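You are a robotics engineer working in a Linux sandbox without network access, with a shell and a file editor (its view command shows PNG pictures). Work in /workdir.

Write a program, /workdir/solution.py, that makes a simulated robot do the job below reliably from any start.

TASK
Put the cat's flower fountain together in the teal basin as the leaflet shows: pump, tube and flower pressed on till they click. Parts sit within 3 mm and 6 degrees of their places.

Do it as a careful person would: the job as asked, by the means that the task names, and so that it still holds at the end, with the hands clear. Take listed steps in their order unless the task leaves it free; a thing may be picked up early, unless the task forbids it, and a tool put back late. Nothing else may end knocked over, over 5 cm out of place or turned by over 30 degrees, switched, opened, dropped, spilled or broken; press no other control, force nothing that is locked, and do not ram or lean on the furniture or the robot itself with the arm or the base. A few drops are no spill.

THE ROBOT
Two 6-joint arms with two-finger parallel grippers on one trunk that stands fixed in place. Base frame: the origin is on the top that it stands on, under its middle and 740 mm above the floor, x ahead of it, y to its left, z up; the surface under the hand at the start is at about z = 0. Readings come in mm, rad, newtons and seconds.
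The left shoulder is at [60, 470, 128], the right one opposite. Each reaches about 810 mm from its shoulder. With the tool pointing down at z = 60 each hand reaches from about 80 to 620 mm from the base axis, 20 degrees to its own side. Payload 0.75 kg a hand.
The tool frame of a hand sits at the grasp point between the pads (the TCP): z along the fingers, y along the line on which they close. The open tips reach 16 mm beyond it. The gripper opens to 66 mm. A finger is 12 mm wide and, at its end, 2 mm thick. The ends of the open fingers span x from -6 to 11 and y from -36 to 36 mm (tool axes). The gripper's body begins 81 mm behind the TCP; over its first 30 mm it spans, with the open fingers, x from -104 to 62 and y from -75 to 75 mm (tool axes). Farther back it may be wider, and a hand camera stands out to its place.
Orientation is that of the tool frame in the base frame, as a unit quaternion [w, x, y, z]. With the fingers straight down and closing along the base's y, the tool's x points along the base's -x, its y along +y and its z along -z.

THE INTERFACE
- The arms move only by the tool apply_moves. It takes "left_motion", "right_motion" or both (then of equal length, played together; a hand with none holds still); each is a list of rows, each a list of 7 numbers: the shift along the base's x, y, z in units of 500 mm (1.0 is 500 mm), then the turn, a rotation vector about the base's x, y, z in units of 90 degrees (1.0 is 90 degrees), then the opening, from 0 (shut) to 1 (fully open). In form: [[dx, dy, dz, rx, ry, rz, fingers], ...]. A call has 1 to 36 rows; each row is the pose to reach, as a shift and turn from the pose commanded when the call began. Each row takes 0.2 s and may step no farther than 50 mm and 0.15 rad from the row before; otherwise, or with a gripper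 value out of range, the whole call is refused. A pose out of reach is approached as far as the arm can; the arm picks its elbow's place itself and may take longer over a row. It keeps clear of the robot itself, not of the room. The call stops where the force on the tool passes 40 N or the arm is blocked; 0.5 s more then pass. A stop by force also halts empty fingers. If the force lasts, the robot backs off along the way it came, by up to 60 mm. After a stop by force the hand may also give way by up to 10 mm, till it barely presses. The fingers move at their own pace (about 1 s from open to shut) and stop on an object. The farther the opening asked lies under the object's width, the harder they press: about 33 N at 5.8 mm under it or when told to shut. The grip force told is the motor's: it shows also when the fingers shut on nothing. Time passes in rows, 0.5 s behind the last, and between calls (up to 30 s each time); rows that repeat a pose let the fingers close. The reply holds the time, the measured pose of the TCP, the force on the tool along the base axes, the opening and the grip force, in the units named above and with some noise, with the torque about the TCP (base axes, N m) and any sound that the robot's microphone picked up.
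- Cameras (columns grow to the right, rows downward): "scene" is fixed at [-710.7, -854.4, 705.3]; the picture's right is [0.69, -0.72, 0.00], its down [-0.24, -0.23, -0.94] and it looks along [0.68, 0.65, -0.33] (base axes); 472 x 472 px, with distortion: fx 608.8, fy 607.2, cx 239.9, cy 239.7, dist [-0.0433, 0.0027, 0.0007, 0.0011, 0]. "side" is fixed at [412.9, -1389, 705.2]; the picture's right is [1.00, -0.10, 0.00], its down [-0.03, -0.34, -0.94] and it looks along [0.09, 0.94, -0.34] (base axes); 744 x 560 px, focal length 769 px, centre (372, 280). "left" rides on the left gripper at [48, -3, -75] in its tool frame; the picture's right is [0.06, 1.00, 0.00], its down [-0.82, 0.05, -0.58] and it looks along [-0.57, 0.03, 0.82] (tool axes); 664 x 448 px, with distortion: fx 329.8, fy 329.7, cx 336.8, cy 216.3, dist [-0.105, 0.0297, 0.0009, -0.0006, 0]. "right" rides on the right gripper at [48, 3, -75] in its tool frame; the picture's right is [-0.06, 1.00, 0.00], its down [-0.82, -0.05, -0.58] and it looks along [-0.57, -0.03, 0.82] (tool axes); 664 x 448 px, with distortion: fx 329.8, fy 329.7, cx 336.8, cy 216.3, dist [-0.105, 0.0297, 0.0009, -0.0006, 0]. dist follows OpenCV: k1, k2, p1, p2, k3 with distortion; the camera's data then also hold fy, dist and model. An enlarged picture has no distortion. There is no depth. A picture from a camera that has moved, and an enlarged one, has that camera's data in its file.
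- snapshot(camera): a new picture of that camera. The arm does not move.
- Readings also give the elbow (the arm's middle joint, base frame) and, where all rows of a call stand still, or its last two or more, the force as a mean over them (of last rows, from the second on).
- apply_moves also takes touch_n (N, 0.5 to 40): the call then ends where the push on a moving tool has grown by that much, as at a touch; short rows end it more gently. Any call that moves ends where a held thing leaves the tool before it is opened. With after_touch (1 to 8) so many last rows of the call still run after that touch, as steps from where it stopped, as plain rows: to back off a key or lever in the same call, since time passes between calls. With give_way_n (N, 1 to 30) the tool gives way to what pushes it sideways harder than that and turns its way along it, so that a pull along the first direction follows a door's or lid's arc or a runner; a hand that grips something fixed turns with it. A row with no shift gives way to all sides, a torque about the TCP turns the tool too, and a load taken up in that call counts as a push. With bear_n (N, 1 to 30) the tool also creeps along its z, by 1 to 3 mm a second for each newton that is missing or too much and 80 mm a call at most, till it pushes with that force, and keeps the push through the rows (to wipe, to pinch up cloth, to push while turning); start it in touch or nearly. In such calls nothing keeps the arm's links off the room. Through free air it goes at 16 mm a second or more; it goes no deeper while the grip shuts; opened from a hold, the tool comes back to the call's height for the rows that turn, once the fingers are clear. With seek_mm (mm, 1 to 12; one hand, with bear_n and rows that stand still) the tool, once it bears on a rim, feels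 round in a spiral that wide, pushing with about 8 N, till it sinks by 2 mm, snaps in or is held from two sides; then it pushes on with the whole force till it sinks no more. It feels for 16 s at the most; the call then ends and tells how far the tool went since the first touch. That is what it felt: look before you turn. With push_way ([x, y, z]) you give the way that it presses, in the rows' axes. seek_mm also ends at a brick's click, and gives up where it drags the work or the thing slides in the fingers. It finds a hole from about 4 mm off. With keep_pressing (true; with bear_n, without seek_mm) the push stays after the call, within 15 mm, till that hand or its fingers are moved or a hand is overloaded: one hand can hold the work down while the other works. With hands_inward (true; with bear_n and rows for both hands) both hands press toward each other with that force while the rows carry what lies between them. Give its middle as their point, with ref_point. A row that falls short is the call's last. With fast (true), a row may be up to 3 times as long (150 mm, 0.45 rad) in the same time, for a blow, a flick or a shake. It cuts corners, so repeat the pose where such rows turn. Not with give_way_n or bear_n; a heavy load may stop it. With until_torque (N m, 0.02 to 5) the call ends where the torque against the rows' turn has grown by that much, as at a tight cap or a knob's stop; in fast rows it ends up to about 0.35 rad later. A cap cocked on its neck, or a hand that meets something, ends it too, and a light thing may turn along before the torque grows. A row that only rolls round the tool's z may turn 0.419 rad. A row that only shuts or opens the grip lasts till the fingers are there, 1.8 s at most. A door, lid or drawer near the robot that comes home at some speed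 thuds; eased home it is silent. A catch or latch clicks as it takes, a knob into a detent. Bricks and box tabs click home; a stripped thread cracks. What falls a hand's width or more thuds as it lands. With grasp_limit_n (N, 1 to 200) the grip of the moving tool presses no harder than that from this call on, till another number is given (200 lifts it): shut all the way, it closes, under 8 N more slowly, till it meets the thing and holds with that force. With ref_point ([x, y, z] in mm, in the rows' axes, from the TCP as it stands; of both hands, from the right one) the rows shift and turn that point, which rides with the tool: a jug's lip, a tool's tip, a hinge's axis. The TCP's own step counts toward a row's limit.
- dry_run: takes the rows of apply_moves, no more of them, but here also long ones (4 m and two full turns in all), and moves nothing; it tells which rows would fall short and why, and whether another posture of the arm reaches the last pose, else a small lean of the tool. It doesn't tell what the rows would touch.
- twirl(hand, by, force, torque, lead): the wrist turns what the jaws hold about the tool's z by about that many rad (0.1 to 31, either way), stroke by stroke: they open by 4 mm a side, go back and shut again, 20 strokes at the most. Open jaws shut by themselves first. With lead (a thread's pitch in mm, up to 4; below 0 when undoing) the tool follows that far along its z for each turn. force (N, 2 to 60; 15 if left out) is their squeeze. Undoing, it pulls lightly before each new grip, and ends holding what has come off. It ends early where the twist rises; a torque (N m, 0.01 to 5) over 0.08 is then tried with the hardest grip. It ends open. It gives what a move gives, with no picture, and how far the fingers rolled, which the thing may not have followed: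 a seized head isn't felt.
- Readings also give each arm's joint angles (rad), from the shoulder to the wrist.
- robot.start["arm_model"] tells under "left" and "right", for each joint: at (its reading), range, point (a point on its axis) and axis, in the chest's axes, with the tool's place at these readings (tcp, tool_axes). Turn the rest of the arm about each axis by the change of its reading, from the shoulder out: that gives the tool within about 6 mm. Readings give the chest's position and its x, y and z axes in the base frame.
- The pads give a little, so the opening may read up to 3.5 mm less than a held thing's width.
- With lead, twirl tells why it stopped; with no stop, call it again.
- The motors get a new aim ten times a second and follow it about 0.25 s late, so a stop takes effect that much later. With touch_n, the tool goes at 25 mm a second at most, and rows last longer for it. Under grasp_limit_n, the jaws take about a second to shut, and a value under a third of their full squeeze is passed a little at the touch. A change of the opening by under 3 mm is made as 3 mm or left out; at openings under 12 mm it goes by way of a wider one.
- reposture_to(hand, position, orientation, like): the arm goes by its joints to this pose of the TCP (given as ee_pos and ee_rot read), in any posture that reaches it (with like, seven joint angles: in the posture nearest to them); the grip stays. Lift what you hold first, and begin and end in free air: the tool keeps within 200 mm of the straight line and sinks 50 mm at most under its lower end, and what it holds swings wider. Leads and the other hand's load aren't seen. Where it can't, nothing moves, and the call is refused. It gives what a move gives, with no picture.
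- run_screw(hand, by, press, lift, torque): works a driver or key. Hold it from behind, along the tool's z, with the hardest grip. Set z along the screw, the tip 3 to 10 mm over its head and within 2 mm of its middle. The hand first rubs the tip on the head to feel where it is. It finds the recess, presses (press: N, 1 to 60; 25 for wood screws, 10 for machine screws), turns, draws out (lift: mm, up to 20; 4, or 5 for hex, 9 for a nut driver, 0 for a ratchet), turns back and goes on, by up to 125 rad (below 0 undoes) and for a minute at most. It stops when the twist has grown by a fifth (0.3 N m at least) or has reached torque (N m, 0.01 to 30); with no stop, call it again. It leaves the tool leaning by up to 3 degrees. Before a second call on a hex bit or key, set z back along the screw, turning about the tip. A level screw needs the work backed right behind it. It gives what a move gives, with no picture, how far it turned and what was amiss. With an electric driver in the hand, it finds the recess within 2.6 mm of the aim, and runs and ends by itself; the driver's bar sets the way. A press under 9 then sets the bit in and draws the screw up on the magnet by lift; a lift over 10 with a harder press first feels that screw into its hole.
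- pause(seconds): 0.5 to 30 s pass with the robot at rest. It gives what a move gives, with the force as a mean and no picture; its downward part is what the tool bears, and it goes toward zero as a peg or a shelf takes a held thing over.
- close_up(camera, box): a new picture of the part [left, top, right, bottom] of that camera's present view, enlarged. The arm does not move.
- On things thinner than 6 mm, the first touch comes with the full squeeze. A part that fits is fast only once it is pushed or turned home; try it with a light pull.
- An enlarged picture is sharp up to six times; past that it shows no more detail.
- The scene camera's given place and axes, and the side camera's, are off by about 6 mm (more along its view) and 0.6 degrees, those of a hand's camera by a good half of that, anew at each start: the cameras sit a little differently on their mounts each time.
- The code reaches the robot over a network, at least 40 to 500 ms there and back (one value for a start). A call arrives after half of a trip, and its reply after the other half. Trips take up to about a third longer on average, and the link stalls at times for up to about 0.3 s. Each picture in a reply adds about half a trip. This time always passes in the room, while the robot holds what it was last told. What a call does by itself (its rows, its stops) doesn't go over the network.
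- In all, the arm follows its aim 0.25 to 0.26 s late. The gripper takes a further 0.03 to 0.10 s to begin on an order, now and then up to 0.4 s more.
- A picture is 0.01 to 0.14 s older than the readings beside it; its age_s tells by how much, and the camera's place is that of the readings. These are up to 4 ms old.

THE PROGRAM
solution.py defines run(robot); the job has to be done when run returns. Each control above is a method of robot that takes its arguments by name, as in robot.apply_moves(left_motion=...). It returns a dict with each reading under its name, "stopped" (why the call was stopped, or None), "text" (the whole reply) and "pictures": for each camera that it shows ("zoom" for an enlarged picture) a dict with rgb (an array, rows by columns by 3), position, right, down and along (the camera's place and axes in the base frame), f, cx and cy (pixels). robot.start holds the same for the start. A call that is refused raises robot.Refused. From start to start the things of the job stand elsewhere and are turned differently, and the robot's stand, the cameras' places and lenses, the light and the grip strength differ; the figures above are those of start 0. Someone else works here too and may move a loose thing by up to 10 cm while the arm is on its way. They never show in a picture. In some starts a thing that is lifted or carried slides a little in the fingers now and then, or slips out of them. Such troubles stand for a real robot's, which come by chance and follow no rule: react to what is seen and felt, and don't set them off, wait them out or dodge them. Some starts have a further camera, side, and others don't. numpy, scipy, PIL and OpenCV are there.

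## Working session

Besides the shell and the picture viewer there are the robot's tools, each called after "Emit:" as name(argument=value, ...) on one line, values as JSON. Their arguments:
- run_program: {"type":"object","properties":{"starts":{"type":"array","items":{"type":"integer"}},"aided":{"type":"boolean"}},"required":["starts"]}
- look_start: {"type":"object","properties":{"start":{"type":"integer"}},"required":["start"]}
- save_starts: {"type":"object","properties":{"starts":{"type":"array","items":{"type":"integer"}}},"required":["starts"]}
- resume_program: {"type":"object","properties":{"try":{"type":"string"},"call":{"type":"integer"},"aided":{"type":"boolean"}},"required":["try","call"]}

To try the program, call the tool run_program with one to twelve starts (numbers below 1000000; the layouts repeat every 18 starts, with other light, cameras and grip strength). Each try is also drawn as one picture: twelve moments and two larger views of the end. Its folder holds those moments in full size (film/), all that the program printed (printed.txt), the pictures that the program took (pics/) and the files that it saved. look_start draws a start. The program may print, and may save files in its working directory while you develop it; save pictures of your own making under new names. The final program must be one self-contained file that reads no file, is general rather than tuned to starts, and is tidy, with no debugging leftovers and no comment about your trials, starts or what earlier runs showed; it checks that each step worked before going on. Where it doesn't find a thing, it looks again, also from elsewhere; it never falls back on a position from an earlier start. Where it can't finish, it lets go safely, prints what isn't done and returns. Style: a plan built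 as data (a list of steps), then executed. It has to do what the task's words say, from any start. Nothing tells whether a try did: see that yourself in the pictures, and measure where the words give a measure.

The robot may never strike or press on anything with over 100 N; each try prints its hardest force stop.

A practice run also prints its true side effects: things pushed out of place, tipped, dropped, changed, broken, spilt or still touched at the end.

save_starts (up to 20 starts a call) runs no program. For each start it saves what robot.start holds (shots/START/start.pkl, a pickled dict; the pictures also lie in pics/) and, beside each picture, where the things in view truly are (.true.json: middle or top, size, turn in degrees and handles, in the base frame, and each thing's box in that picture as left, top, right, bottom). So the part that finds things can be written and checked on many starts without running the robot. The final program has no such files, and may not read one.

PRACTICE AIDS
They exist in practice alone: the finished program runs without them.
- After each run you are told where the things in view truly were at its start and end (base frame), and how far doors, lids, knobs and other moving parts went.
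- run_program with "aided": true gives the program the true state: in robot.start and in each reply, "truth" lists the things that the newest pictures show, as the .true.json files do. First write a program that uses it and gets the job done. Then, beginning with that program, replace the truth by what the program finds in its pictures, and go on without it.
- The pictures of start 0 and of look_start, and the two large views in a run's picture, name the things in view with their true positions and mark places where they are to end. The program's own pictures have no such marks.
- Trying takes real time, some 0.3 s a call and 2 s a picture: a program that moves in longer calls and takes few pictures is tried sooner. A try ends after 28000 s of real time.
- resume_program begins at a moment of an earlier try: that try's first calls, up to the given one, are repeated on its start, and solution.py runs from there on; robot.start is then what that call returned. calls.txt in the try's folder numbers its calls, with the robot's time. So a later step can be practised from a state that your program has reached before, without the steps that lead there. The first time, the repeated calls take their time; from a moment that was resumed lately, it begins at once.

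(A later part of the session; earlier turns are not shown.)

```bash
cd /workdir/dev && cat p0_head.py p1_shapes.py p2_view.py
```

```text
"""Assemble the cat's flower fountain with two arms, guided by the hand cameras."""
from collections import namedtuple

import cv2
import numpy as np
from scipy.spatial.transform import Rotation

X, Y, Z = np.eye(3)
DOWN = np.diag([-1.0, 1.0, -1.0])   # tool axes with the fingers straight down


# ---------------------------------------------------------------- geometry

def unit(v):
    return v / np.linalg.norm(v, axis=-1, keepdims=True)


def turn(rotvec):
    return Rotation.from_rotvec(rotvec).as_matrix()


def rotvec(matrix):
    return Rotation.from_matrix(matrix).as_rotvec()


def swing(a, b):
    """The shortest turn that takes direction a to direction b."""
    axis = np.cross(a, b)
    return turn(axis / max(np.linalg.norm(axis), 1e-12) * angle(a, b))


def angle(a, b):
    return np.arctan2(np.linalg.norm(np.cross(a, b)), a @ b)


def across(v, axis):
    """The part of v at right angles to the axis."""
    return v - (v @ axis) * axis


class Pose(namedtuple("Pose", "p R")):
    """A place in mm and a set of axes (the columns of R)."""

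    def at(self, points):
        return np.asarray(points, float) @ self.R.T + self.p

    def local(self, points):
        return (np.asarray(points, float) - self.p) @ self.R

    def __mul__(self, other):
        return Pose(self.at(other.p), self.R @ other.R)

    def inv(self):
        return Pose(-self.p @ self.R, self.R.T)

    def shifted(self, by):
        return Pose(self.p + by, self.R)

    @property
    def axis(self):
        return self.R[:, 2]


ORIGIN = Pose(np.zeros(3), np.eye(3))

# ---------------------------------------------------------------- the parts' shapes

def circle(radius, z, x=0.0, y=0.0, lobes=0.0):
    """Points round a level circle; with lobes, round eight petals that deep."""
    a = np.linspace(0, 2 * np.pi, int(20 * radius) + 1)
    r = radius - lobes * (1 - np.abs(np.cos(4 * a)))
    return np.c_[x + r * np.cos(a), y + r * np.sin(a), np.full(len(a), z)]


def line(a, b):
    return np.linspace(a, b, int(3 * np.linalg.norm(np.subtract(a, b))) + 2)


class Shape:
    """A turned part and the edges that show on it.

    section: its outline as (radius, height); circles: its edges round the axis, as rows of
    close points; walls: (radius, bottom, top) of its cylinders; marks: its other edges;
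    repeat: how often these look the same in a full turn.
    """

    def __init__(self, section, circles, walls, marks=(), repeat=0):
        self.section = np.array(section, float)
        self.curves, self.walls, self.repeat = [*circles, *marks], walls, repeat
        self.plain = Shape(section, circles, walls) if marks else self
        self.radius, self.height = self.section.max(axis=0)
        rim = np.vstack([line(a, b) for a, b in zip(section, section[1:])])
        self.skyline = np.array([(r, rim[np.abs(rim[:, 0] - r) < 1, 1].max())
                                 for r in np.linspace(rim[:, 0].min(), self.radius, 40)])

    def edges(self, eye, gap):
        """Points on the edges seen from the eye (own axes) and their tangents."""
        points, tangents = [np.zeros((0, 3))], [np.zeros((0, 3))]
        for curve in self.curves:
            stride = int(np.clip(gap * 3, 1, max(len(curve) // 6, 1)))
            pick = np.arange(stride // 2, len(curve) - 1, stride)
            points.append(curve[pick])
            tangents.append(unit(curve[pick + 1] - curve[np.maximum(pick - 1, 0)]))
        for r, z0, z1 in self.walls:
            away = np.hypot(eye[0], eye[1])
            n = max(2, int((z1 - z0) / gap * away / np.linalg.norm(eye))) if away > 1.2 * r else 0
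            z = z0 + (np.arange(n) + 0.5) * (z1 - z0) / max(n, 1)
            for side in (-1, 1):
                a = np.arctan2(eye[1], eye[0]) + side * np.arccos(min(1, r / max(away, 1e-6)))
                points.append(np.c_[np.full(n, r * np.cos(a)), np.full(n, r * np.sin(a)), z])
                tangents.append(np.tile(Z, (n, 1)))
        points, tangents = np.vstack(points), np.vstack(tangents)
        free = ~self.hides(points, eye, 2.5)
        return points[free], tangents[free]

    def hides(self, points, eye, skin=0.5):
        """Whether the part stands between each point and the eye (own axes)."""
        ray = eye - points
        reach = np.linalg.norm(ray, axis=1)
        ray = ray / reach[:, None]
        dd = ray[:, 0] ** 2 + ray[:, 1] ** 2
        pd = points[:, 0] * ray[:, 0] + points[:, 1] * ray[:, 1]
        pp = points[:, 0] ** 2 + points[:, 1] ** 2
        hit = np.zeros(len(points), bool)
        with np.errstate(divide="ignore", invalid="ignore"):
            for (r0, z0), (r1, z1) in zip(self.section, self.section[1:]):
                if z0 == z1:
                    t = (z0 - points[:, 2]) / ray[:, 2]
                    rr = pp + 2 * pd * t + dd * t * t
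                    hit |= (t > 0.2 * skin) & (t < reach) & ((rr - r0 * r0) * (rr - r1 * r1) <= 0)
                    continue
                slope = (r1 - r0) / (z1 - z0)
                u, v = r0 + slope * (points[:, 2] - z0), slope * ray[:, 2]
                a, b, c = dd - v * v, pd - u * v, pp - u * u
                root = np.sqrt(b * b - a * c)
                for t in ((-b - root) / a, (-b + root) / a):
                    z = points[:, 2] + t * ray[:, 2]
                    hit |= (t > 0.2 * skin) & (t < reach) & ((z - z0) * (z - z1) <= 0)
        return hit

    def gap(self, points):
        """How near the points (own axes) come to the part as they are lowered from above."""
        beside = np.hypot(points[:, 0], points[:, 1])[:, None] - self.skyline[:, 0]
        return np.hypot(beside, np.maximum(points[:, 2:] - self.skyline[:, 1], 0)).min()


class Squashed:
    """A soft part as it looks when it is pressed to a share of its width along its own y."""

    def __init__(self, shape, share):
        self.shape, self.scale = shape, np.array([1, share, 1])

    def edges(self, eye, gap):
        return [part * self.scale for part in self.shape.edges(eye / self.scale, gap)]

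    def hides(self, points, eye):
        return self.shape.hides(points / self.scale, eye / self.scale)


RING = 43.0   # how far the dish's two pod rings lie from its middle
SHAPES = {
    "basin": Shape(
        [(0, 0), (79.75, 0), (79.75, 60.5), (78.25, 62), (75.25, 62), (73.75, 60.5), (73.75, 8), (22.6, 8),
         (22.6, 15), (20.7, 15), (19.5, 13.8), (19.5, 8), (0, 8)],
        [circle(79.7, 1.2), circle(79.75, 60.5), circle(78.25, 62), circle(75.25, 62), circle(73.75, 60.5),
         circle(73.75, 8), circle(22.6, 15), circle(20.7, 15), circle(19.5, 13.8), circle(19.5, 8)],
        [(79.75, 0, 60.5)]),
    "pump": Shape(
        [(0, 0), (18.2, 0), (19, 0.8), (19, 28.5), (17.5, 30), (5, 30), (5, 42.5), (3.5, 44), (0, 44)],
        [circle(19, 0.8), circle(19, 28.5), circle(17.5, 30), circle(5, 42.5), circle(3.5, 44)],
        [(19, 0.8, 28.5), (5, 30, 42.5)]),
    "collar": Shape(
        [(21.2, 0), (28, 0), (28, 21.5), (27.5, 22), (21.2, 22), (19.7, 20.5), (19.7, 1.2), (21.2, 0)],
        [circle(28, 0.4), circle(27.8, 21.8), circle(21.2, 22), circle(19.7, 20.5), circle(19.7, 1.2)],
        [(28, 0, 21.5)]),
    "tube": Shape(
        [(5.4, 0), (7.5, 0), (8.5, 1), (8.5, 67), (7.5, 68), (6.4, 68), (5.4, 67), (5.4, 0)],
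        [circle(8.5, 1), circle(8.5, 67), circle(7.5, 68), circle(6.4, 68), circle(5.4, 67)],
        [(8.5, 1, 67)]),
    "dish": Shape(
        [(9.2, 0), (72, 0), (72, 16.4), (79.8, 16.4), (79.8, 18.8), (69.1, 18.8), (69.1, 3.3), (14, 3.3),
         (14, 20.1), (9.2, 20.1), (9.2, 0)],
        [circle(79.8, 18.8), circle(79.8, 16.4), circle(69.1, 18.8), circle(69.1, 3.3), circle(72, 0.6),
         circle(14, 3.3), circle(14, 20.1), circle(9.2, 20.1)],
        [(14, 3.3, 20.1), (72, 0.6, 16.4)],
        [circle(r, z, x) for x in (-RING, RING) for r, z in ((20.65, 6.4), (23.25, 7.3))], repeat=2),
    "ring": Shape([(20.65, 0), (23.25, 0), (23.25, 4), (21.6, 4), (20.65, 3.1), (20.65, 0)], [], []),
    "pod": Shape(
        [(0, 0), (19, 0), (20, 1), (20, 13), (19, 14), (0, 14)],
        [circle(20, 1), circle(20.1, 4), circle(20.1, 10), circle(20, 13), circle(19, 14)],
        [(20, 1, 13)]),
    "disc": Shape(
        [(9.2, 0), (79.8, 0), (79.8, 3.4), (78.6, 3.4), (78.6, 6), (15, 6), (15, 26), (9.2, 26), (9.2, 0)],
        [circle(79.8, 0.05), circle(79.8, 3.4), circle(78.6, 6), circle(15, 6), circle(15, 26), circle(9.2, 26)],
        [(15, 6, 26)],
        [circle(2.55, 6.1, 61.95 * np.cos(a), 61.95 * np.sin(a)) for a in np.arange(24) * np.pi / 12], repeat=24),
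    "flower": Shape(
        [(8.7, 0), (13, 0), (13, 15.7), (25, 15.7), (23, 17.8), (11, 17.8), (11, 27.8), (7, 32), (0, 32)],
        [circle(11, 17.8), circle(11, 27.8), circle(7.05, 32)],
        [(11, 17.8, 27.8)],
        [circle(29.3, 15.8, lobes=6.3), circle(28.3, 17.9, lobes=6.05)], repeat=8),
}

TIP = np.array([2.5, 0.0, 16.0])   # the middle between the fingertips, in tool axes


class Fingers:
    """The two fingers as the hand's own camera sees them, at a given opening."""

    def __init__(self, width):
        outer, top, under = np.array([(7.4, 1.9, 16), (7.4, 0, 16), (-2.5, 0, 16)])
        back, belly = np.array([(0.198, 0.443, -1), (-0.359, 0.101, -1)])
        lines = [line(outer + back, outer + 36 * back), line(top - X, under + X),
                 line(under + 2 * belly, under + 40 * belly)]
        knuckle, root = outer + 40 * back, under + 75 * belly
        corners = [under, top, outer, knuckle, knuckle + (3, 20, 0), knuckle + (3, 90, 0), root + 110 * Y, root]
        border = np.vstack([np.linspace(a, b, 12) for a, b in zip(corners, corners[1:] + corners[:1])])
        sides = [np.array([1, side, 1]) for side in (-1, 1)]
        self.curves = [(c + Y * width / 2) * side for side in sides for c in lines]
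        self.borders = [(border + Y * width / 2) * side for side in sides]

    def edges(self, eye, gap):
        picks = [c[::2] for c in self.curves]
        return np.vstack(picks), np.vstack([np.tile(unit(c[1] - c[0]), (len(c), 1)) for c in picks])

    def cover(self, view, tool):
        """Mark the part of the picture that the fingers fill."""
        margin = int(4 + 2.0 * view.scale(tool.p))
        for border in self.borders:
            polygon = [np.clip(view.project(tool.at(border)), -20000, 20000).astype(np.int32)]
            cv2.fillPoly(view.covered, polygon, 1)
            cv2.polylines(view.covered, polygon, True, 1, margin)


# ---------------------------------------------------------------- pictures and edge fitting

def camera_pose(pic):
    axes = np.array([pic["right"], pic["down"], pic["along"]], float).T
    return Pose(np.array(pic["position"], float), Rotation.from_matrix(axes).as_matrix())


class View:
    """A picture with its camera, and the things known to block its sight."""

    def __init__(self, pic, camera=None):
        self.camera = camera or camera_pose(pic)
        self.rgb = np.asarray(pic["rgb"])[:, :, :3]
        self.size = np.array(self.rgb.shape[1::-1])
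        self.f = np.array([pic["f"], pic.get("fy") or pic["f"]], float)
        self.centre = np.array([pic["cx"], pic["cy"]], float) - 0.5
        dist = pic.get("dist")
        self.dist = np.zeros(4) if dist is None else np.array(dist, float)[:4]
        self.tone = np.log(self.rgb.astype(np.float32) + 25) * 100
        self.covered = np.zeros(self.rgb.shape[:2], np.uint8)
        self.blockers = []
        self.maps = {}

    def project(self, points):
        v = self.camera.local(points)
        depth = np.maximum(v[..., 2], 1e-3)
        x, y = v[..., 0] / depth, v[..., 1] / depth
        k1, k2, p1, p2 = self.dist
        rr = np.minimum(x * x + y * y, 4)
        gain = 1 + k1 * rr + k2 * rr * rr
        u = x * gain + 2 * p1 * x * y + p2 * (rr + 2 * x * x)
        w = y * gain + p1 * (rr + 2 * y * y) + 2 * p2 * x * y
        return np.stack([u, w], axis=-1) * self.f + self.centre

    def ray(self, pixels):
        matrix = np.array([[self.f[0], 0, self.centre[0]], [0, self.f[1], self.centre[1]], [0, 0, 1]])
        xy = cv2.undistortPoints(np.array(pixels, float).reshape(-1, 1, 2), matrix, self.dist)[:, 0]
        return unit(np.c_[xy, np.ones(len(xy))] @ self.camera.R.T)

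    def scale(self, point):
        """Pixels per mm at a point."""
        return self.f[0] / max(self.camera.local(point)[2], 30.0)

    def shows(self, pixels):
        inside = ((pixels > 3) & (pixels < self.size - 4)).all(axis=-1)
        return inside & (self.read(self.covered, pixels) == 0)

    def read(self, image, pixels):
        index = np.clip(np.rint(pixels), 0, self.size - 1).astype(int)
        return image[index[..., 1], index[..., 0]]

    def blocked(self, points):
        hidden = np.zeros(len(points), bool)
        for shape, pose in self.blockers:
            hidden |= shape.hides(pose.local(points), pose.local(self.camera.p))
        return hidden

    def outline(self, shape, pose, gap=4.0, anywhere=False):
        """The shape's edge points in sight: own points, pixels and normals."""
        gap = max(gap / self.scale(pose.p), 0.5)
        own, tangents = shape.edges(pose.local(self.camera.p), gap)
        points = pose.at(own)
        pixels = self.project(points)
        along = self.project(pose.at(own + 0.05 * tangents)) - pixels
        normals = np.c_[along[:, 1], -along[:, 0]] / (np.linalg.norm(along, axis=1)[:, None] + 1e-12)
        keep = (anywhere | self.shows(pixels)) & ~self.blocked(points)
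        return own[keep], pixels[keep], normals[keep]

    def contrast(self, pixels, normals, reach):
        """Edge strength along each normal, in half-pixel steps out to either side."""
        steps = np.arange(-2 * reach - 6, 2 * reach + 7) / 2
        side = np.c_[-normals[:, 1], normals[:, 0]]
        total = 0
        for k in (-2, -1, 0, 1, 2):
            grid = (pixels + k * side)[:, None] + steps[None, :, None] * normals[:, None]
            total = total + cv2.remap(self.tone, grid.astype(np.float32), None, cv2.INTER_LINEAR,
                                      borderMode=cv2.BORDER_REPLICATE) / 5
        slope = cv2.sepFilter2D(total, -1, SLOPE, np.ones(1, np.float32))
        return steps[5:-5], np.sqrt((slope[:, 5:-5] ** 2).mean(axis=2))

    def nearest_edges(self, pixels, normals, spread):
        """For each point the offset of the likeliest edge along its normal, and its clearness."""
        steps, strength = self.contrast(pixels, normals, int(np.ceil(2.5 * spread)))
        left, mid, right = strength[:, :-2], strength[:, 1:-1], strength[:, 2:]
        clear = np.where((mid >= left) & (mid > right), mid ** 2 / (mid ** 2 + FAINT ** 2), 0)
        best = np.argmax(clear * np.exp(-0.5 * (steps[1:-1] / spread) ** 2), axis=1)
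        rows = np.arange(len(best))
        a, b, c = left[rows, best], mid[rows, best], right[rows, best]
        fine = np.clip(0.5 * (a - c) / np.minimum(a - 2 * b + c, -1e-6), -0.5, 0.5)
        return steps[1:-1][best] + 0.5 * fine, clear[rows, best]


_taps = np.arange(-5, 6) / 2
SLOPE = (_taps * np.exp(-0.5 * (_taps / 0.7) ** 2)).astype(np.float32)
SLOPE /= SLOPE @ _taps.astype(np.float32)
FAINT = 3.0   # the edge strength that counts half

Fit = namedtuple("Fit", "pose score seen")


def refine(view, shape, pose, loose, prior=None, spread=1.5):
    """Fit a shape's edges to the picture.

    loose: how far the prior pose may be off, along and about its own axes (mm, degrees).
    """
    prior = prior or pose
    frame = np.kron(np.eye(2), prior.R.T) / np.r_[loose[:3], np.radians(loose[3:])][:, None]
    scale = view.scale(pose.p)
    for span in np.r_[np.geomspace(spread, 0.3, 5), 0.3]:
        own, pixels, normals = view.outline(shape, pose)
        if len(own) < 6:
            return Fit(pose, 0.0, 0.0)
        width = max(span * scale, 0.9)
        offset, clear = view.nearest_edges(pixels, normals, width)
        arm = own @ pose.R.T
        grad = np.stack([((view.project(arm + pose.p + 0.01 * e) - pixels) * normals).sum(1) / 0.01
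                         for e in np.eye(3)], axis=1)
        rows = np.c_[grad, np.cross(arm, grad)]
        noise = max(0.35, 0.1 * scale) * np.sqrt(max(len(own), 30) / 30)
        back = np.r_[prior.p - pose.p, rotvec(prior.R @ pose.R.T)]
        step = np.zeros(6)
        for _ in range(4):
            weight = clear / (noise * (1 + ((offset - rows @ step) / (0.8 * width)) ** 2)) ** 2
            info = rows.T @ (rows * weight[:, None]) + frame.T @ frame
            step = np.linalg.solve(info, rows.T @ (weight * offset) + frame.T @ frame @ back)
        pose = Pose(pose.p + step[:3], turn(step[3:]) @ pose.R)
    agree = clear * np.exp(-0.5 * (offset / max(0.9, 0.35 * scale)) ** 2)
    return Fit(pose, agree.mean(), len(own) * max(4 / scale, 0.5))


def edge_maps(view, slack):
    """For eight directions: how clear an edge lies within slack pixels of each pixel."""
    if slack not in view.maps:
        smooth = cv2.GaussianBlur(view.tone, (0, 0), 0.9)
        gx, gy = (cv2.Sobel(smooth, -1, i, 1 - i, scale=1 / 8) for i in (1, 0))
        xx, xy, yy = (gx * gx).mean(2), (gx * gy).mean(2), (gy * gy).mean(2)
        disc = cv2.getStructuringElement(cv2.MORPH_ELLIPSE, (2 * slack + 1,) * 2)
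        maps = []
        for a in np.arange(8) * np.pi / 4:
            power = np.maximum((xx - yy) * np.cos(a) + 2 * xy * np.sin(a) - 0.6 * (xx + yy), 0) * 2.5
            clear = (power / (power + (1.5 * FAINT) ** 2)).astype(np.float32)
            maps.append(cv2.GaussianBlur(cv2.dilate(clear, disc), (0, 0), 0.5 + 0.5 * slack))
        view.maps[slack] = np.stack(maps)
    return view.maps[slack]


def template(view, shape, pose):
    """Up to 150 edge points (own axes) with their directions in the picture, in eighths."""
    own, _, normals = view.outline(shape, pose, gap=4.0, anywhere=True)
    pick = np.unique(np.linspace(0, len(own) - 1, min(len(own), 150)).astype(int))
    return own[pick], np.rint(np.arctan2(normals[pick, 1], normals[pick, 0]) * 8 / np.pi).astype(int) % 8


def match(view, points, ways, slack):
    """For each row of points, how well the picture's edges agree with them."""
    pixels = view.project(points)
    index = np.clip(np.rint(pixels), 0, view.size - 1).astype(int)
    shown = view.shows(pixels)
    agree = edge_maps(view, slack)[ways, index[..., 1], index[..., 0]]
    return (agree * shown).sum(-1) / (shown.sum(-1) + 0.15 * len(ways) + 1)


def locate(view, shape, guess, loose):
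    """Search ever more finely about the guess, then fit from the best few poses found."""
    own, ways = template(view, shape, guess)
    if view.shows(view.project(guess.at(own))).sum() < 6:
        return Fit(guess, 0.0, 0.0)
    spread = np.r_[loose[:3], np.radians(loose[3:])]

    def points(trials):
        spins = turn(trials[:, 3:] * spread[3:])
        return guess.at(own @ spins.transpose(0, 2, 1) + trials[:, None, :3] * spread[:3])

    drift = (view.project(points(0.01 * np.eye(6))) - view.project(guess.at(own))).reshape(6, -1) / 0.01
    sway, modes = np.linalg.eigh(drift @ drift.T / len(own))
    coarse = 2.0
    while np.prod(np.sqrt(1 + 4 * sway / coarse ** 2)) > 1000:
        coarse *= 1.15
    dice = np.random.default_rng(0)
    best = np.zeros((1, 6))
    for grain in [None, *np.geomspace(coarse, 1.2, 4)]:
        steps = dice.normal(size=(1000 if grain else 2500, 6))
        if grain:
            steps = 0.7 * (steps / np.sqrt(1 + sway / grain ** 2)) @ modes.T
        trials = np.vstack([best, best[np.arange(len(steps)) % len(best)] + steps])
        slack = int(np.clip(round(0.6 * (grain or coarse)), 1, 8))
        score = match(view, points(trials), ways, slack) - 0.004 * (trials ** 2).sum(1)
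        best = []
        while len(best) < 12 and np.isfinite(score).any():
            best.append(trials[np.argmax(score)])
            score[((trials - best[-1]) @ modes) ** 2 @ sway < (grain or coarse) ** 2] = -np.inf
        best = np.array(best)
    fits = [refine(view, shape, guess * Pose(trial[:3], turn(trial[3:])), loose, guess,
                   max(0.6, 2.5 / view.scale(guess.p))) for trial in best[:3] * spread]
    return max(fits, key=lambda fit: fit.score - 0.004 * np.sum((guess.local(fit.pose.p) / loose[:3]) ** 2))
```

```bash
cd /workdir/dev && cat p3_arm.py p4_search.py debug.py build.sh
```

```text
# ---------------------------------------------------------------- one arm

JOINTS = [0, 1, 3, 4, 5, 6]   # the entries of the joint readings that are real joints
STIFFNESS = np.array([250.0, 250.0, 300.0, 65.0, 65.0, 65.0])   # of the joints, N m per rad
RUN_UP = np.array([0.02, 0.04, 0.035])   # a turn of the first three joints that takes up their slack
WIDEST = 66.0


def heading(v):
    return np.arctan2(v[1], v[0])


def facing(yaw, lean=0.0):
    """Tool axes with the camera looking along the yaw and the fingers leaning that way."""
    return turn(Z * yaw) @ turn(-Y * np.radians(lean)) @ DOWN


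def between(a, b, stride):
    """Poses from a (left out) to b, in steps of at most stride mm."""
    spin = rotvec(b.R @ a.R.T)
    count = int(max(np.linalg.norm(b.p - a.p) / stride, np.linalg.norm(spin) / 0.12)) + 1
    return [Pose(a.p + (b.p - a.p) * k / count, turn(spin * k / count) @ a.R) for k in range(1, count + 1)]


class Arm:
    """An arm with its hand and camera.

    Its poses are the tool's places as read, with the axes set true by what the camera saw.
    """

    def __init__(self, robot, side, readings):
        self.robot, self.side, self.readings = robot, side, readings
        self.model = robot.start["arm_model"][side]
        self.shoulder = np.add(self.model["point"][1], readings["chest position"])
        self.skew = np.eye(3)   # the turn from the read axes to the true ones, in the arm's plane
        self.aim = self.read()
        self.opening = WIDEST
        self.clicked = False
        self.mount = self.listed_mount = self.aim.inv() * camera_pose(robot.start["pictures"][side])

    def calibrate(self, pic):
        """Find where the camera truly sits from how it sees the fingers."""
        fit = locate(View(pic, self.listed_mount), Fingers(self.width), ORIGIN, np.array([3, 2.5, 3.5, 0.2, 0.2, 0.2]))
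        self.mount = fit.pose.inv() * self.listed_mount
        return fit.score

    def call(self, control, **arguments):
        reply = getattr(self.robot, control)(**arguments)
        self.clicked |= any(sound in str(reply.get("heard")) for sound in ("snap", "click"))
        return reply

    def reading(self, name):
        return np.array(self.readings[f"{self.side}_{name}"], float)

    def read(self):
        w, x, y, z = self.reading("ee_rot")
        return Pose(self.reading("ee_pos"), Rotation.from_quat([x, y, z, w]).as_matrix())

    def plane(self, point):
        """Axes that point away from the shoulder, across the arm and up."""
        return turn(Z * heading(point - self.shoulder))

    def true(self, pose):
        plane = self.plane(pose.p)
        return Pose(pose.p, plane @ self.skew @ plane.T @ pose.R)

    def raw(self, pose):
        plane = self.plane(pose.p)
        return Pose(pose.p, plane @ self.skew.T @ plane.T @ pose.R)

    def correct(self, by):
        """Turn the axes that are taken for true."""
        plane = self.plane(self.tool.p)
        self.skew = plane.T @ by @ plane @ self.skew

    @property
    def tool(self):
        return self.true(self.read())

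    @property
    def width(self):
        return float(self.reading("width"))

    def stretch(self, pose):
        """The distance from the shoulder to the wrist with the tool at that pose."""
        wrist = np.linalg.norm(np.subtract(self.model["tcp"], self.model["point"][5]))
        return np.linalg.norm(pose.at(-wrist * Z) - self.shoulder)

    def jacobian(self):
        """The tool's shift (mm) and turn for each joint's turn, as the arm stands."""
        link, joints = Pose(np.zeros(3), np.eye(3)), []
        for i in JOINTS:
            point, axis = np.array(self.model["point"][i]), unit(np.array(self.model["axis"][i]))
            joints.append((link.at(point), link.R @ axis))
            spin = turn(axis * (self.reading("joint angles")[i] - self.model["at"][i]))
            link = link * Pose(point - spin @ point, spin)
        tcp = link.at(self.model["tcp"])
        return np.array([np.r_[np.cross(axis, tcp - point), axis] for point, axis in joints]).T

    def play(self, poses, **options):
        """Command a row for each pose (read axes). Returns why the arm stopped, or None."""
        for first in range(0, len(poses), 36):
            batch = poses[first:first + 36]
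            rows = [np.r_[(pose.p - self.aim.p) / 500, rotvec(pose.R @ self.aim.R.T) * 2 / np.pi,
                          self.opening / WIDEST].tolist() for pose in batch]
            self.readings.update(self.call("apply_moves", **{self.side + "_motion": rows}, **options))
            if self.readings["stopped"]:
                self.aim = self.read()
                return self.readings["stopped"]
            self.aim = batch[-1]
        return None

    def move(self, *goals, stride=30.0, **options):
        """Go through the goals in straight lines."""
        poses = [self.aim]
        for goal in goals:
            poses += between(poses[-1], self.raw(goal), stride)
        return self.play(poses[1:], **options)

    def settle(self, goal, within=0.8, tries=4):
        """Come to rest at the goal.

        The joints stick, so each try takes the same run-up from above and makes up for the last miss.
        """
        goal = self.raw(goal)
        start = goal.shifted(-np.linalg.solve(np.linalg.inv(self.jacobian())[:3, :3], RUN_UP))
        for gain in [1.0] + [0.7] * (tries - 1):
            if self.play(between(self.aim, start, 25) + [start] + between(start, goal, 7)):
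                return False
            rest = self.read()
            askew = np.degrees(np.linalg.norm(rotvec(rest.R @ goal.R.T))) > 0.8
            self.aim = Pose(goal.p + gain * (rest.p - goal.p), rest.R if askew else goal.R)
            miss = rest.p - goal.p
            if np.hypot(*miss[:2]) < within and abs(miss[2]) < 2 * within and not askew:
                return True
        return False

    def grip(self, opening):
        """Send the fingers to an opening and wait till they are at rest."""
        self.opening = float(np.clip(opening, 0, WIDEST))
        self.play([self.aim] * 6)

    def view(self, pic):
        """The picture with its camera set true and the fingers marked."""
        tool = self.true(camera_pose(pic) * self.listed_mount.inv())
        view = View(pic, tool * self.mount)
        view.tool = tool
        Fingers(self.width).cover(view, tool)
        return view

    def look(self):
        return self.view(self.call("snapshot", camera=self.side)["pictures"][self.side])

    def zoom(self, view, *things):
        """An enlarged picture of things that the view shows, given as (shape, pose)."""
        pixels = view.project(np.vstack([pose.at(circle(shape.radius + 8, z))
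                                         for shape, pose in things for z in (-4, shape.height + 4)]))
        low, high = np.maximum(pixels.min(axis=0), 0), np.minimum(pixels.max(axis=0), view.size)
        half = np.clip(((high - low) / view.size).max(), 1 / 6, 1) * view.size / 2
        middle = np.clip((low + high) / 2, half, view.size - half)
        box = np.rint(np.r_[middle - half, middle + half]).astype(int).tolist()
        return self.view(self.call("close_up", camera=self.side, box=box)["pictures"]["zoom"])

    def level(self, view, pose):
        """Take the pose's axis for upright, in the view too. Returns the pose as it then lies."""
        before = view.tool
        self.correct(swing(pose.axis, Z))
        view.tool = Pose(before.p, swing(pose.axis, Z) @ before.R)
        view.camera = view.tool * self.mount
        return view.tool * before.inv() * pose

    def give(self):
        """How the hand yields to each newton that pushes it up: its shift and its turn."""
        jacobian = self.jacobian()
        return jacobian @ (jacobian[2] / 1000 / STIFFNESS)

    def shift(self, by, **options):
        return self.move(self.true(self.aim).shifted(by), **options)

    def press(self, most):
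        """Press straight down, ever harder, till a click is heard, the hand sinks or the force is reached.

        The aim is led the way the hand would yield, so that the hand itself stays as it is.
        """
        base, give, height = self.aim, self.give(), self.tool.p[2]

        def pushing(force):
            return Pose(base.p - give[:3] * force, turn(-give[3:] * force) @ base.R)

        for force in range(4, most + 1, 4):
            if self.play([pushing(force - 2), pushing(force)]):
                return
            say("press", force, "sunk %.1f" % (height - self.tool.p[2]), self.reading("contact_force"))  #D
            if self.clicked or height - self.tool.p[2] > 7:
                break
        self.play([pushing(force / 2), base])


# ---------------------------------------------------------------- finding things

class Stack:
    """Parts put together, as one shape in the basin's axes."""

    def __init__(self, parts):
        self.parts = [(SHAPES[kind], pose) for kind, pose in parts]
        self.radius = SHAPES["basin"].radius
        self.height = max(pose.p[2] + shape.height for shape, pose in self.parts)

    def edges(self, eye, gap):
        found = []
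        for i, (shape, pose) in enumerate(self.parts):
            own, tangents = shape.edges(pose.local(eye), gap)
            free = ~self.hides(pose.at(own), eye, 2.5, but=i)
            found.append((pose.at(own)[free], tangents[free] @ pose.R.T))
        return [np.concatenate(column) for column in zip(*found)]

    def hides(self, points, eye, skin=0.5, but=None):
        hit = np.zeros(len(points), bool)
        for i, (shape, pose) in enumerate(self.parts):
            if i != but:
                hit |= shape.hides(pose.local(points), pose.local(eye), skin)
        return hit


# Where a part shows its colour, as (radius, height), then that colour and its scatter. A colour is
# green over red, blue over green and brightness over the picture's, all as logarithms.
COLOURS = {
    "basin": ([(77, 62), (60, 50)], (0.42, -0.06, -0.3), (0.22, 0.15, 0.9)),
    "pump": ([(12, 30), (16, 20)], (0, -0.02, -0.9), (0.1, 0.12, 0.5)),
    "collar": ([(24.5, 22)], (0.5, 0.45, -0.5), (0.3, 0.25, 0.7)),
    "tube": ([(4, 52), (4, 34), (4, 16)], (0.18, -0.65, -0.6), (0.16, 0.32, 0.8)),
    "dish": ([(74.5, 18.3), (58, 8)], (0, -0.03, 0.25), (0.08, 0.09, 0.35)),
    "pod": ([(8, 14), (16, 14)], (-0.02, 0, -0.8), (0.1, 0.12, 0.45)),
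    "disc": ([(40, 6), (74, 6)], (0, -0.03, 0.05), (0.08, 0.09, 0.45)),
    "flower": ([(3, 32), (7, 30)], (-0.05, -0.6, 0.1), (0.14, 0.25, 0.45)),
}


def colour_share(view, kind, feet, rings=None):
    """For parts standing at these feet: how much of their rings in sight has their colour."""
    own_rings, colour, scatter = COLOURS[kind]
    if kind not in view.maps:
        red, green, blue = cv2.GaussianBlur(view.tone, (0, 0), 1.0).transpose(2, 0, 1) / 100
        light = (red + green + blue) / 3
        seen = np.dstack([green - red, blue - green, light - np.median(light[view.covered == 0])])
        view.maps[kind] = np.exp(-0.5 * (((seen - colour) / scatter) ** 4).sum(axis=2))
    a = np.arange(12) * np.pi / 6
    spots = np.vstack([np.c_[r * np.cos(a), r * np.sin(a), np.full(12, z)] for r, z in rings or own_rings])
    pixels = view.project(feet[:, None] + spots)
    shown = view.shows(pixels)
    return (view.read(view.maps[kind], pixels) * shown).sum(1) / np.maximum(shown.sum(1), 0.5 * len(spots))


def find_turn(view, shape, fit, loose):
    """Turn a part that is fitted by its round edges till its marks agree as well."""
    if not shape.repeat:
        return fit
    poses = [fit.pose * Pose(np.zeros(3), turn(Z * a))
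             for a in np.linspace(-np.pi, np.pi, 120 // shape.repeat + 6) / shape.repeat]
    scores = []
    for pose in poses:
        own, ways = template(view, shape, pose)
        scores.append(match(view, pose.at(own), ways, 2))
    return refine(view, shape, poses[np.argmax(scores)], np.r_[loose[:5], 3])


def spot(view, kind, floor, allowed, tilt=1.5):
    """The likeliest places of an upright part anywhere in the picture, as (trust, fit)."""
    shape = SHAPES[kind]
    step = 2 + shape.radius / 10
    x, y = np.meshgrid(np.arange(40, 560, step), np.arange(-520, 520, step))
    feet = np.c_[x.ravel(), y.ravel(), np.full(x.size, floor)]
    feet = feet[allowed(feet) & (np.linalg.norm(feet - view.camera.p, axis=1) < 520)]
    feet = feet[(np.abs(view.project(feet) - view.size / 2) < 0.55 * view.size).all(axis=1)]
    if not len(feet):
        return []
    around = colour_share(view, kind, feet, [(shape.radius + 16, shape.height / 2)])
    share = colour_share(view, kind, feet) * (1 - 0.8 * around)
    loose = np.array([2 * step, 2 * step, 6, tilt, tilt, 0.1])
    found = []
    while len(found) < 3 and share.max() > 0.25:
        near = np.linalg.norm(feet - feet[np.argmax(share)], axis=1) < shape.radius + 8
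        foot = np.average(feet[near], axis=0, weights=share[near] ** 8)
        share[near] = 0
        fit = find_turn(view, shape, locate(view, shape.plain, Pose(foot, np.eye(3)), loose), loose)
        found.append((trust(view, kind, fit), fit))
    return found


def trust(view, kind, fit):
    """How sure it is, from 0 to 1, that the fit has met that part."""
    shape = SHAPES[kind]
    in_sight = len(view.outline(shape, fit.pose)[0]) / max(len(view.outline(shape, fit.pose, anywhere=True)[0]), 1)
    colour = colour_share(view, kind, fit.pose.p[None])[0]
    return fit.score * min(1, 0.25 + 1.5 * colour) * min(1, in_sight / 0.6)


# ---- dev only
import pickle, time, os
np.set_printoptions(suppress=True, linewidth=200, precision=1, floatmode="fixed")
_G = {"n": 0, "robot": None}


class Logged:
    def __init__(self, robot):
        self.robot, self.start, self.log, self.Refused = robot, robot.start, [], robot.Refused
        self.log.append(("start", {}, robot.start))
        self.truth = robot.start.get("truth")

    def __getattr__(self, name):
        def call(**kw):
            reply = getattr(self.robot, name)(**kw)
            self.log.append((name, kw, reply))
            if reply.get("truth"): self.truth = reply["truth"]
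            for k in reply:
                if "sound" in k or "heard" in k: say("SOUND", k, reply[k])
            if reply.get("stopped"): say("STOPPED", reply["stopped"])
            return reply
        return call

    def save(self):
        pickle.dump(self.log, open("log.pkl", "wb"))


def watch(robot):
    _G["robot"] = Logged(robot)
    return _G["robot"]


def say(*a):
    with open("log.txt", "a") as f:
        print("%3d" % (len(_G["robot"].log) - 1), *a, file=f)


def rel_truth(kind):
    T = _G["robot"].truth
    if not T: return ""
    b = [t for t in T if "basin" in t["name"]]
    return [(np.subtract(t["centre"], b[0]["centre"] if b else 0).tolist(), t["foot_top_z"], t.get("tilt")) for t in T if kind in t["name"] and "leaflet" not in t["name"] and "board" not in t["name"]]


def dbg(tag, view, items, fit, guess, extra=""):
    _G["n"] += 1
    say("  [%d] %s score %.2f seen %.0f moved %s turned %s" % (_G["n"], tag, fit.score, fit.seen, fit.pose.p - guess.p, np.degrees(rotvec(fit.pose.R @ guess.R.T))), extra)
    im = np.ascontiguousarray(view.rgb).copy()
    for shape, pose in items:
        for u, v in view.outline(shape, pose, gap=7)[1]:
            cv2.circle(im, (int(u * 8), int(v * 8)), 6, (255, 0, 0), -1, cv2.LINE_AA, 3)
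    cv2.imwrite("d%03d_%s.jpg" % (_G["n"], tag.replace(" ", "_")), im[:, :, ::-1], [cv2.IMWRITE_JPEG_QUALITY, 88])


def report(arm, goal, tag):
    say(tag, (arm.tool.p - goal.p) @ arm.plane(goal.p), "tilt", np.degrees(rotvec(arm.tool.R @ goal.R.T)) @ arm.plane(goal.p), "F", arm.reading("contact_force") @ arm.plane(goal.p), "w", arm.width)
#!/bin/bash
# build.sh        -> solution.py with the dev hooks (#D lines + debug.py)
# build.sh final  -> clean solution.py
cd /workdir/dev
if [ "$1" = final ]; then cat p[0-9]_*.py | grep -v '#D$' > ../solution.py
else cat p[0-9]_*.py debug.py "$@" > ../solution.py; fi
python3 -m py_compile ../solution.py
```

View /workdir/start0/pics/000_scene.png

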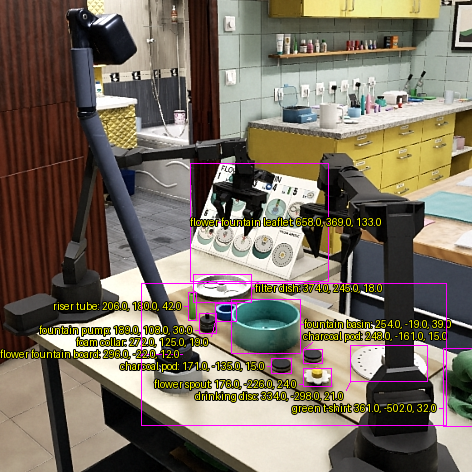

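```bash
cd /workdir/dev && ./build.sh && echo built
```

```text
built
```

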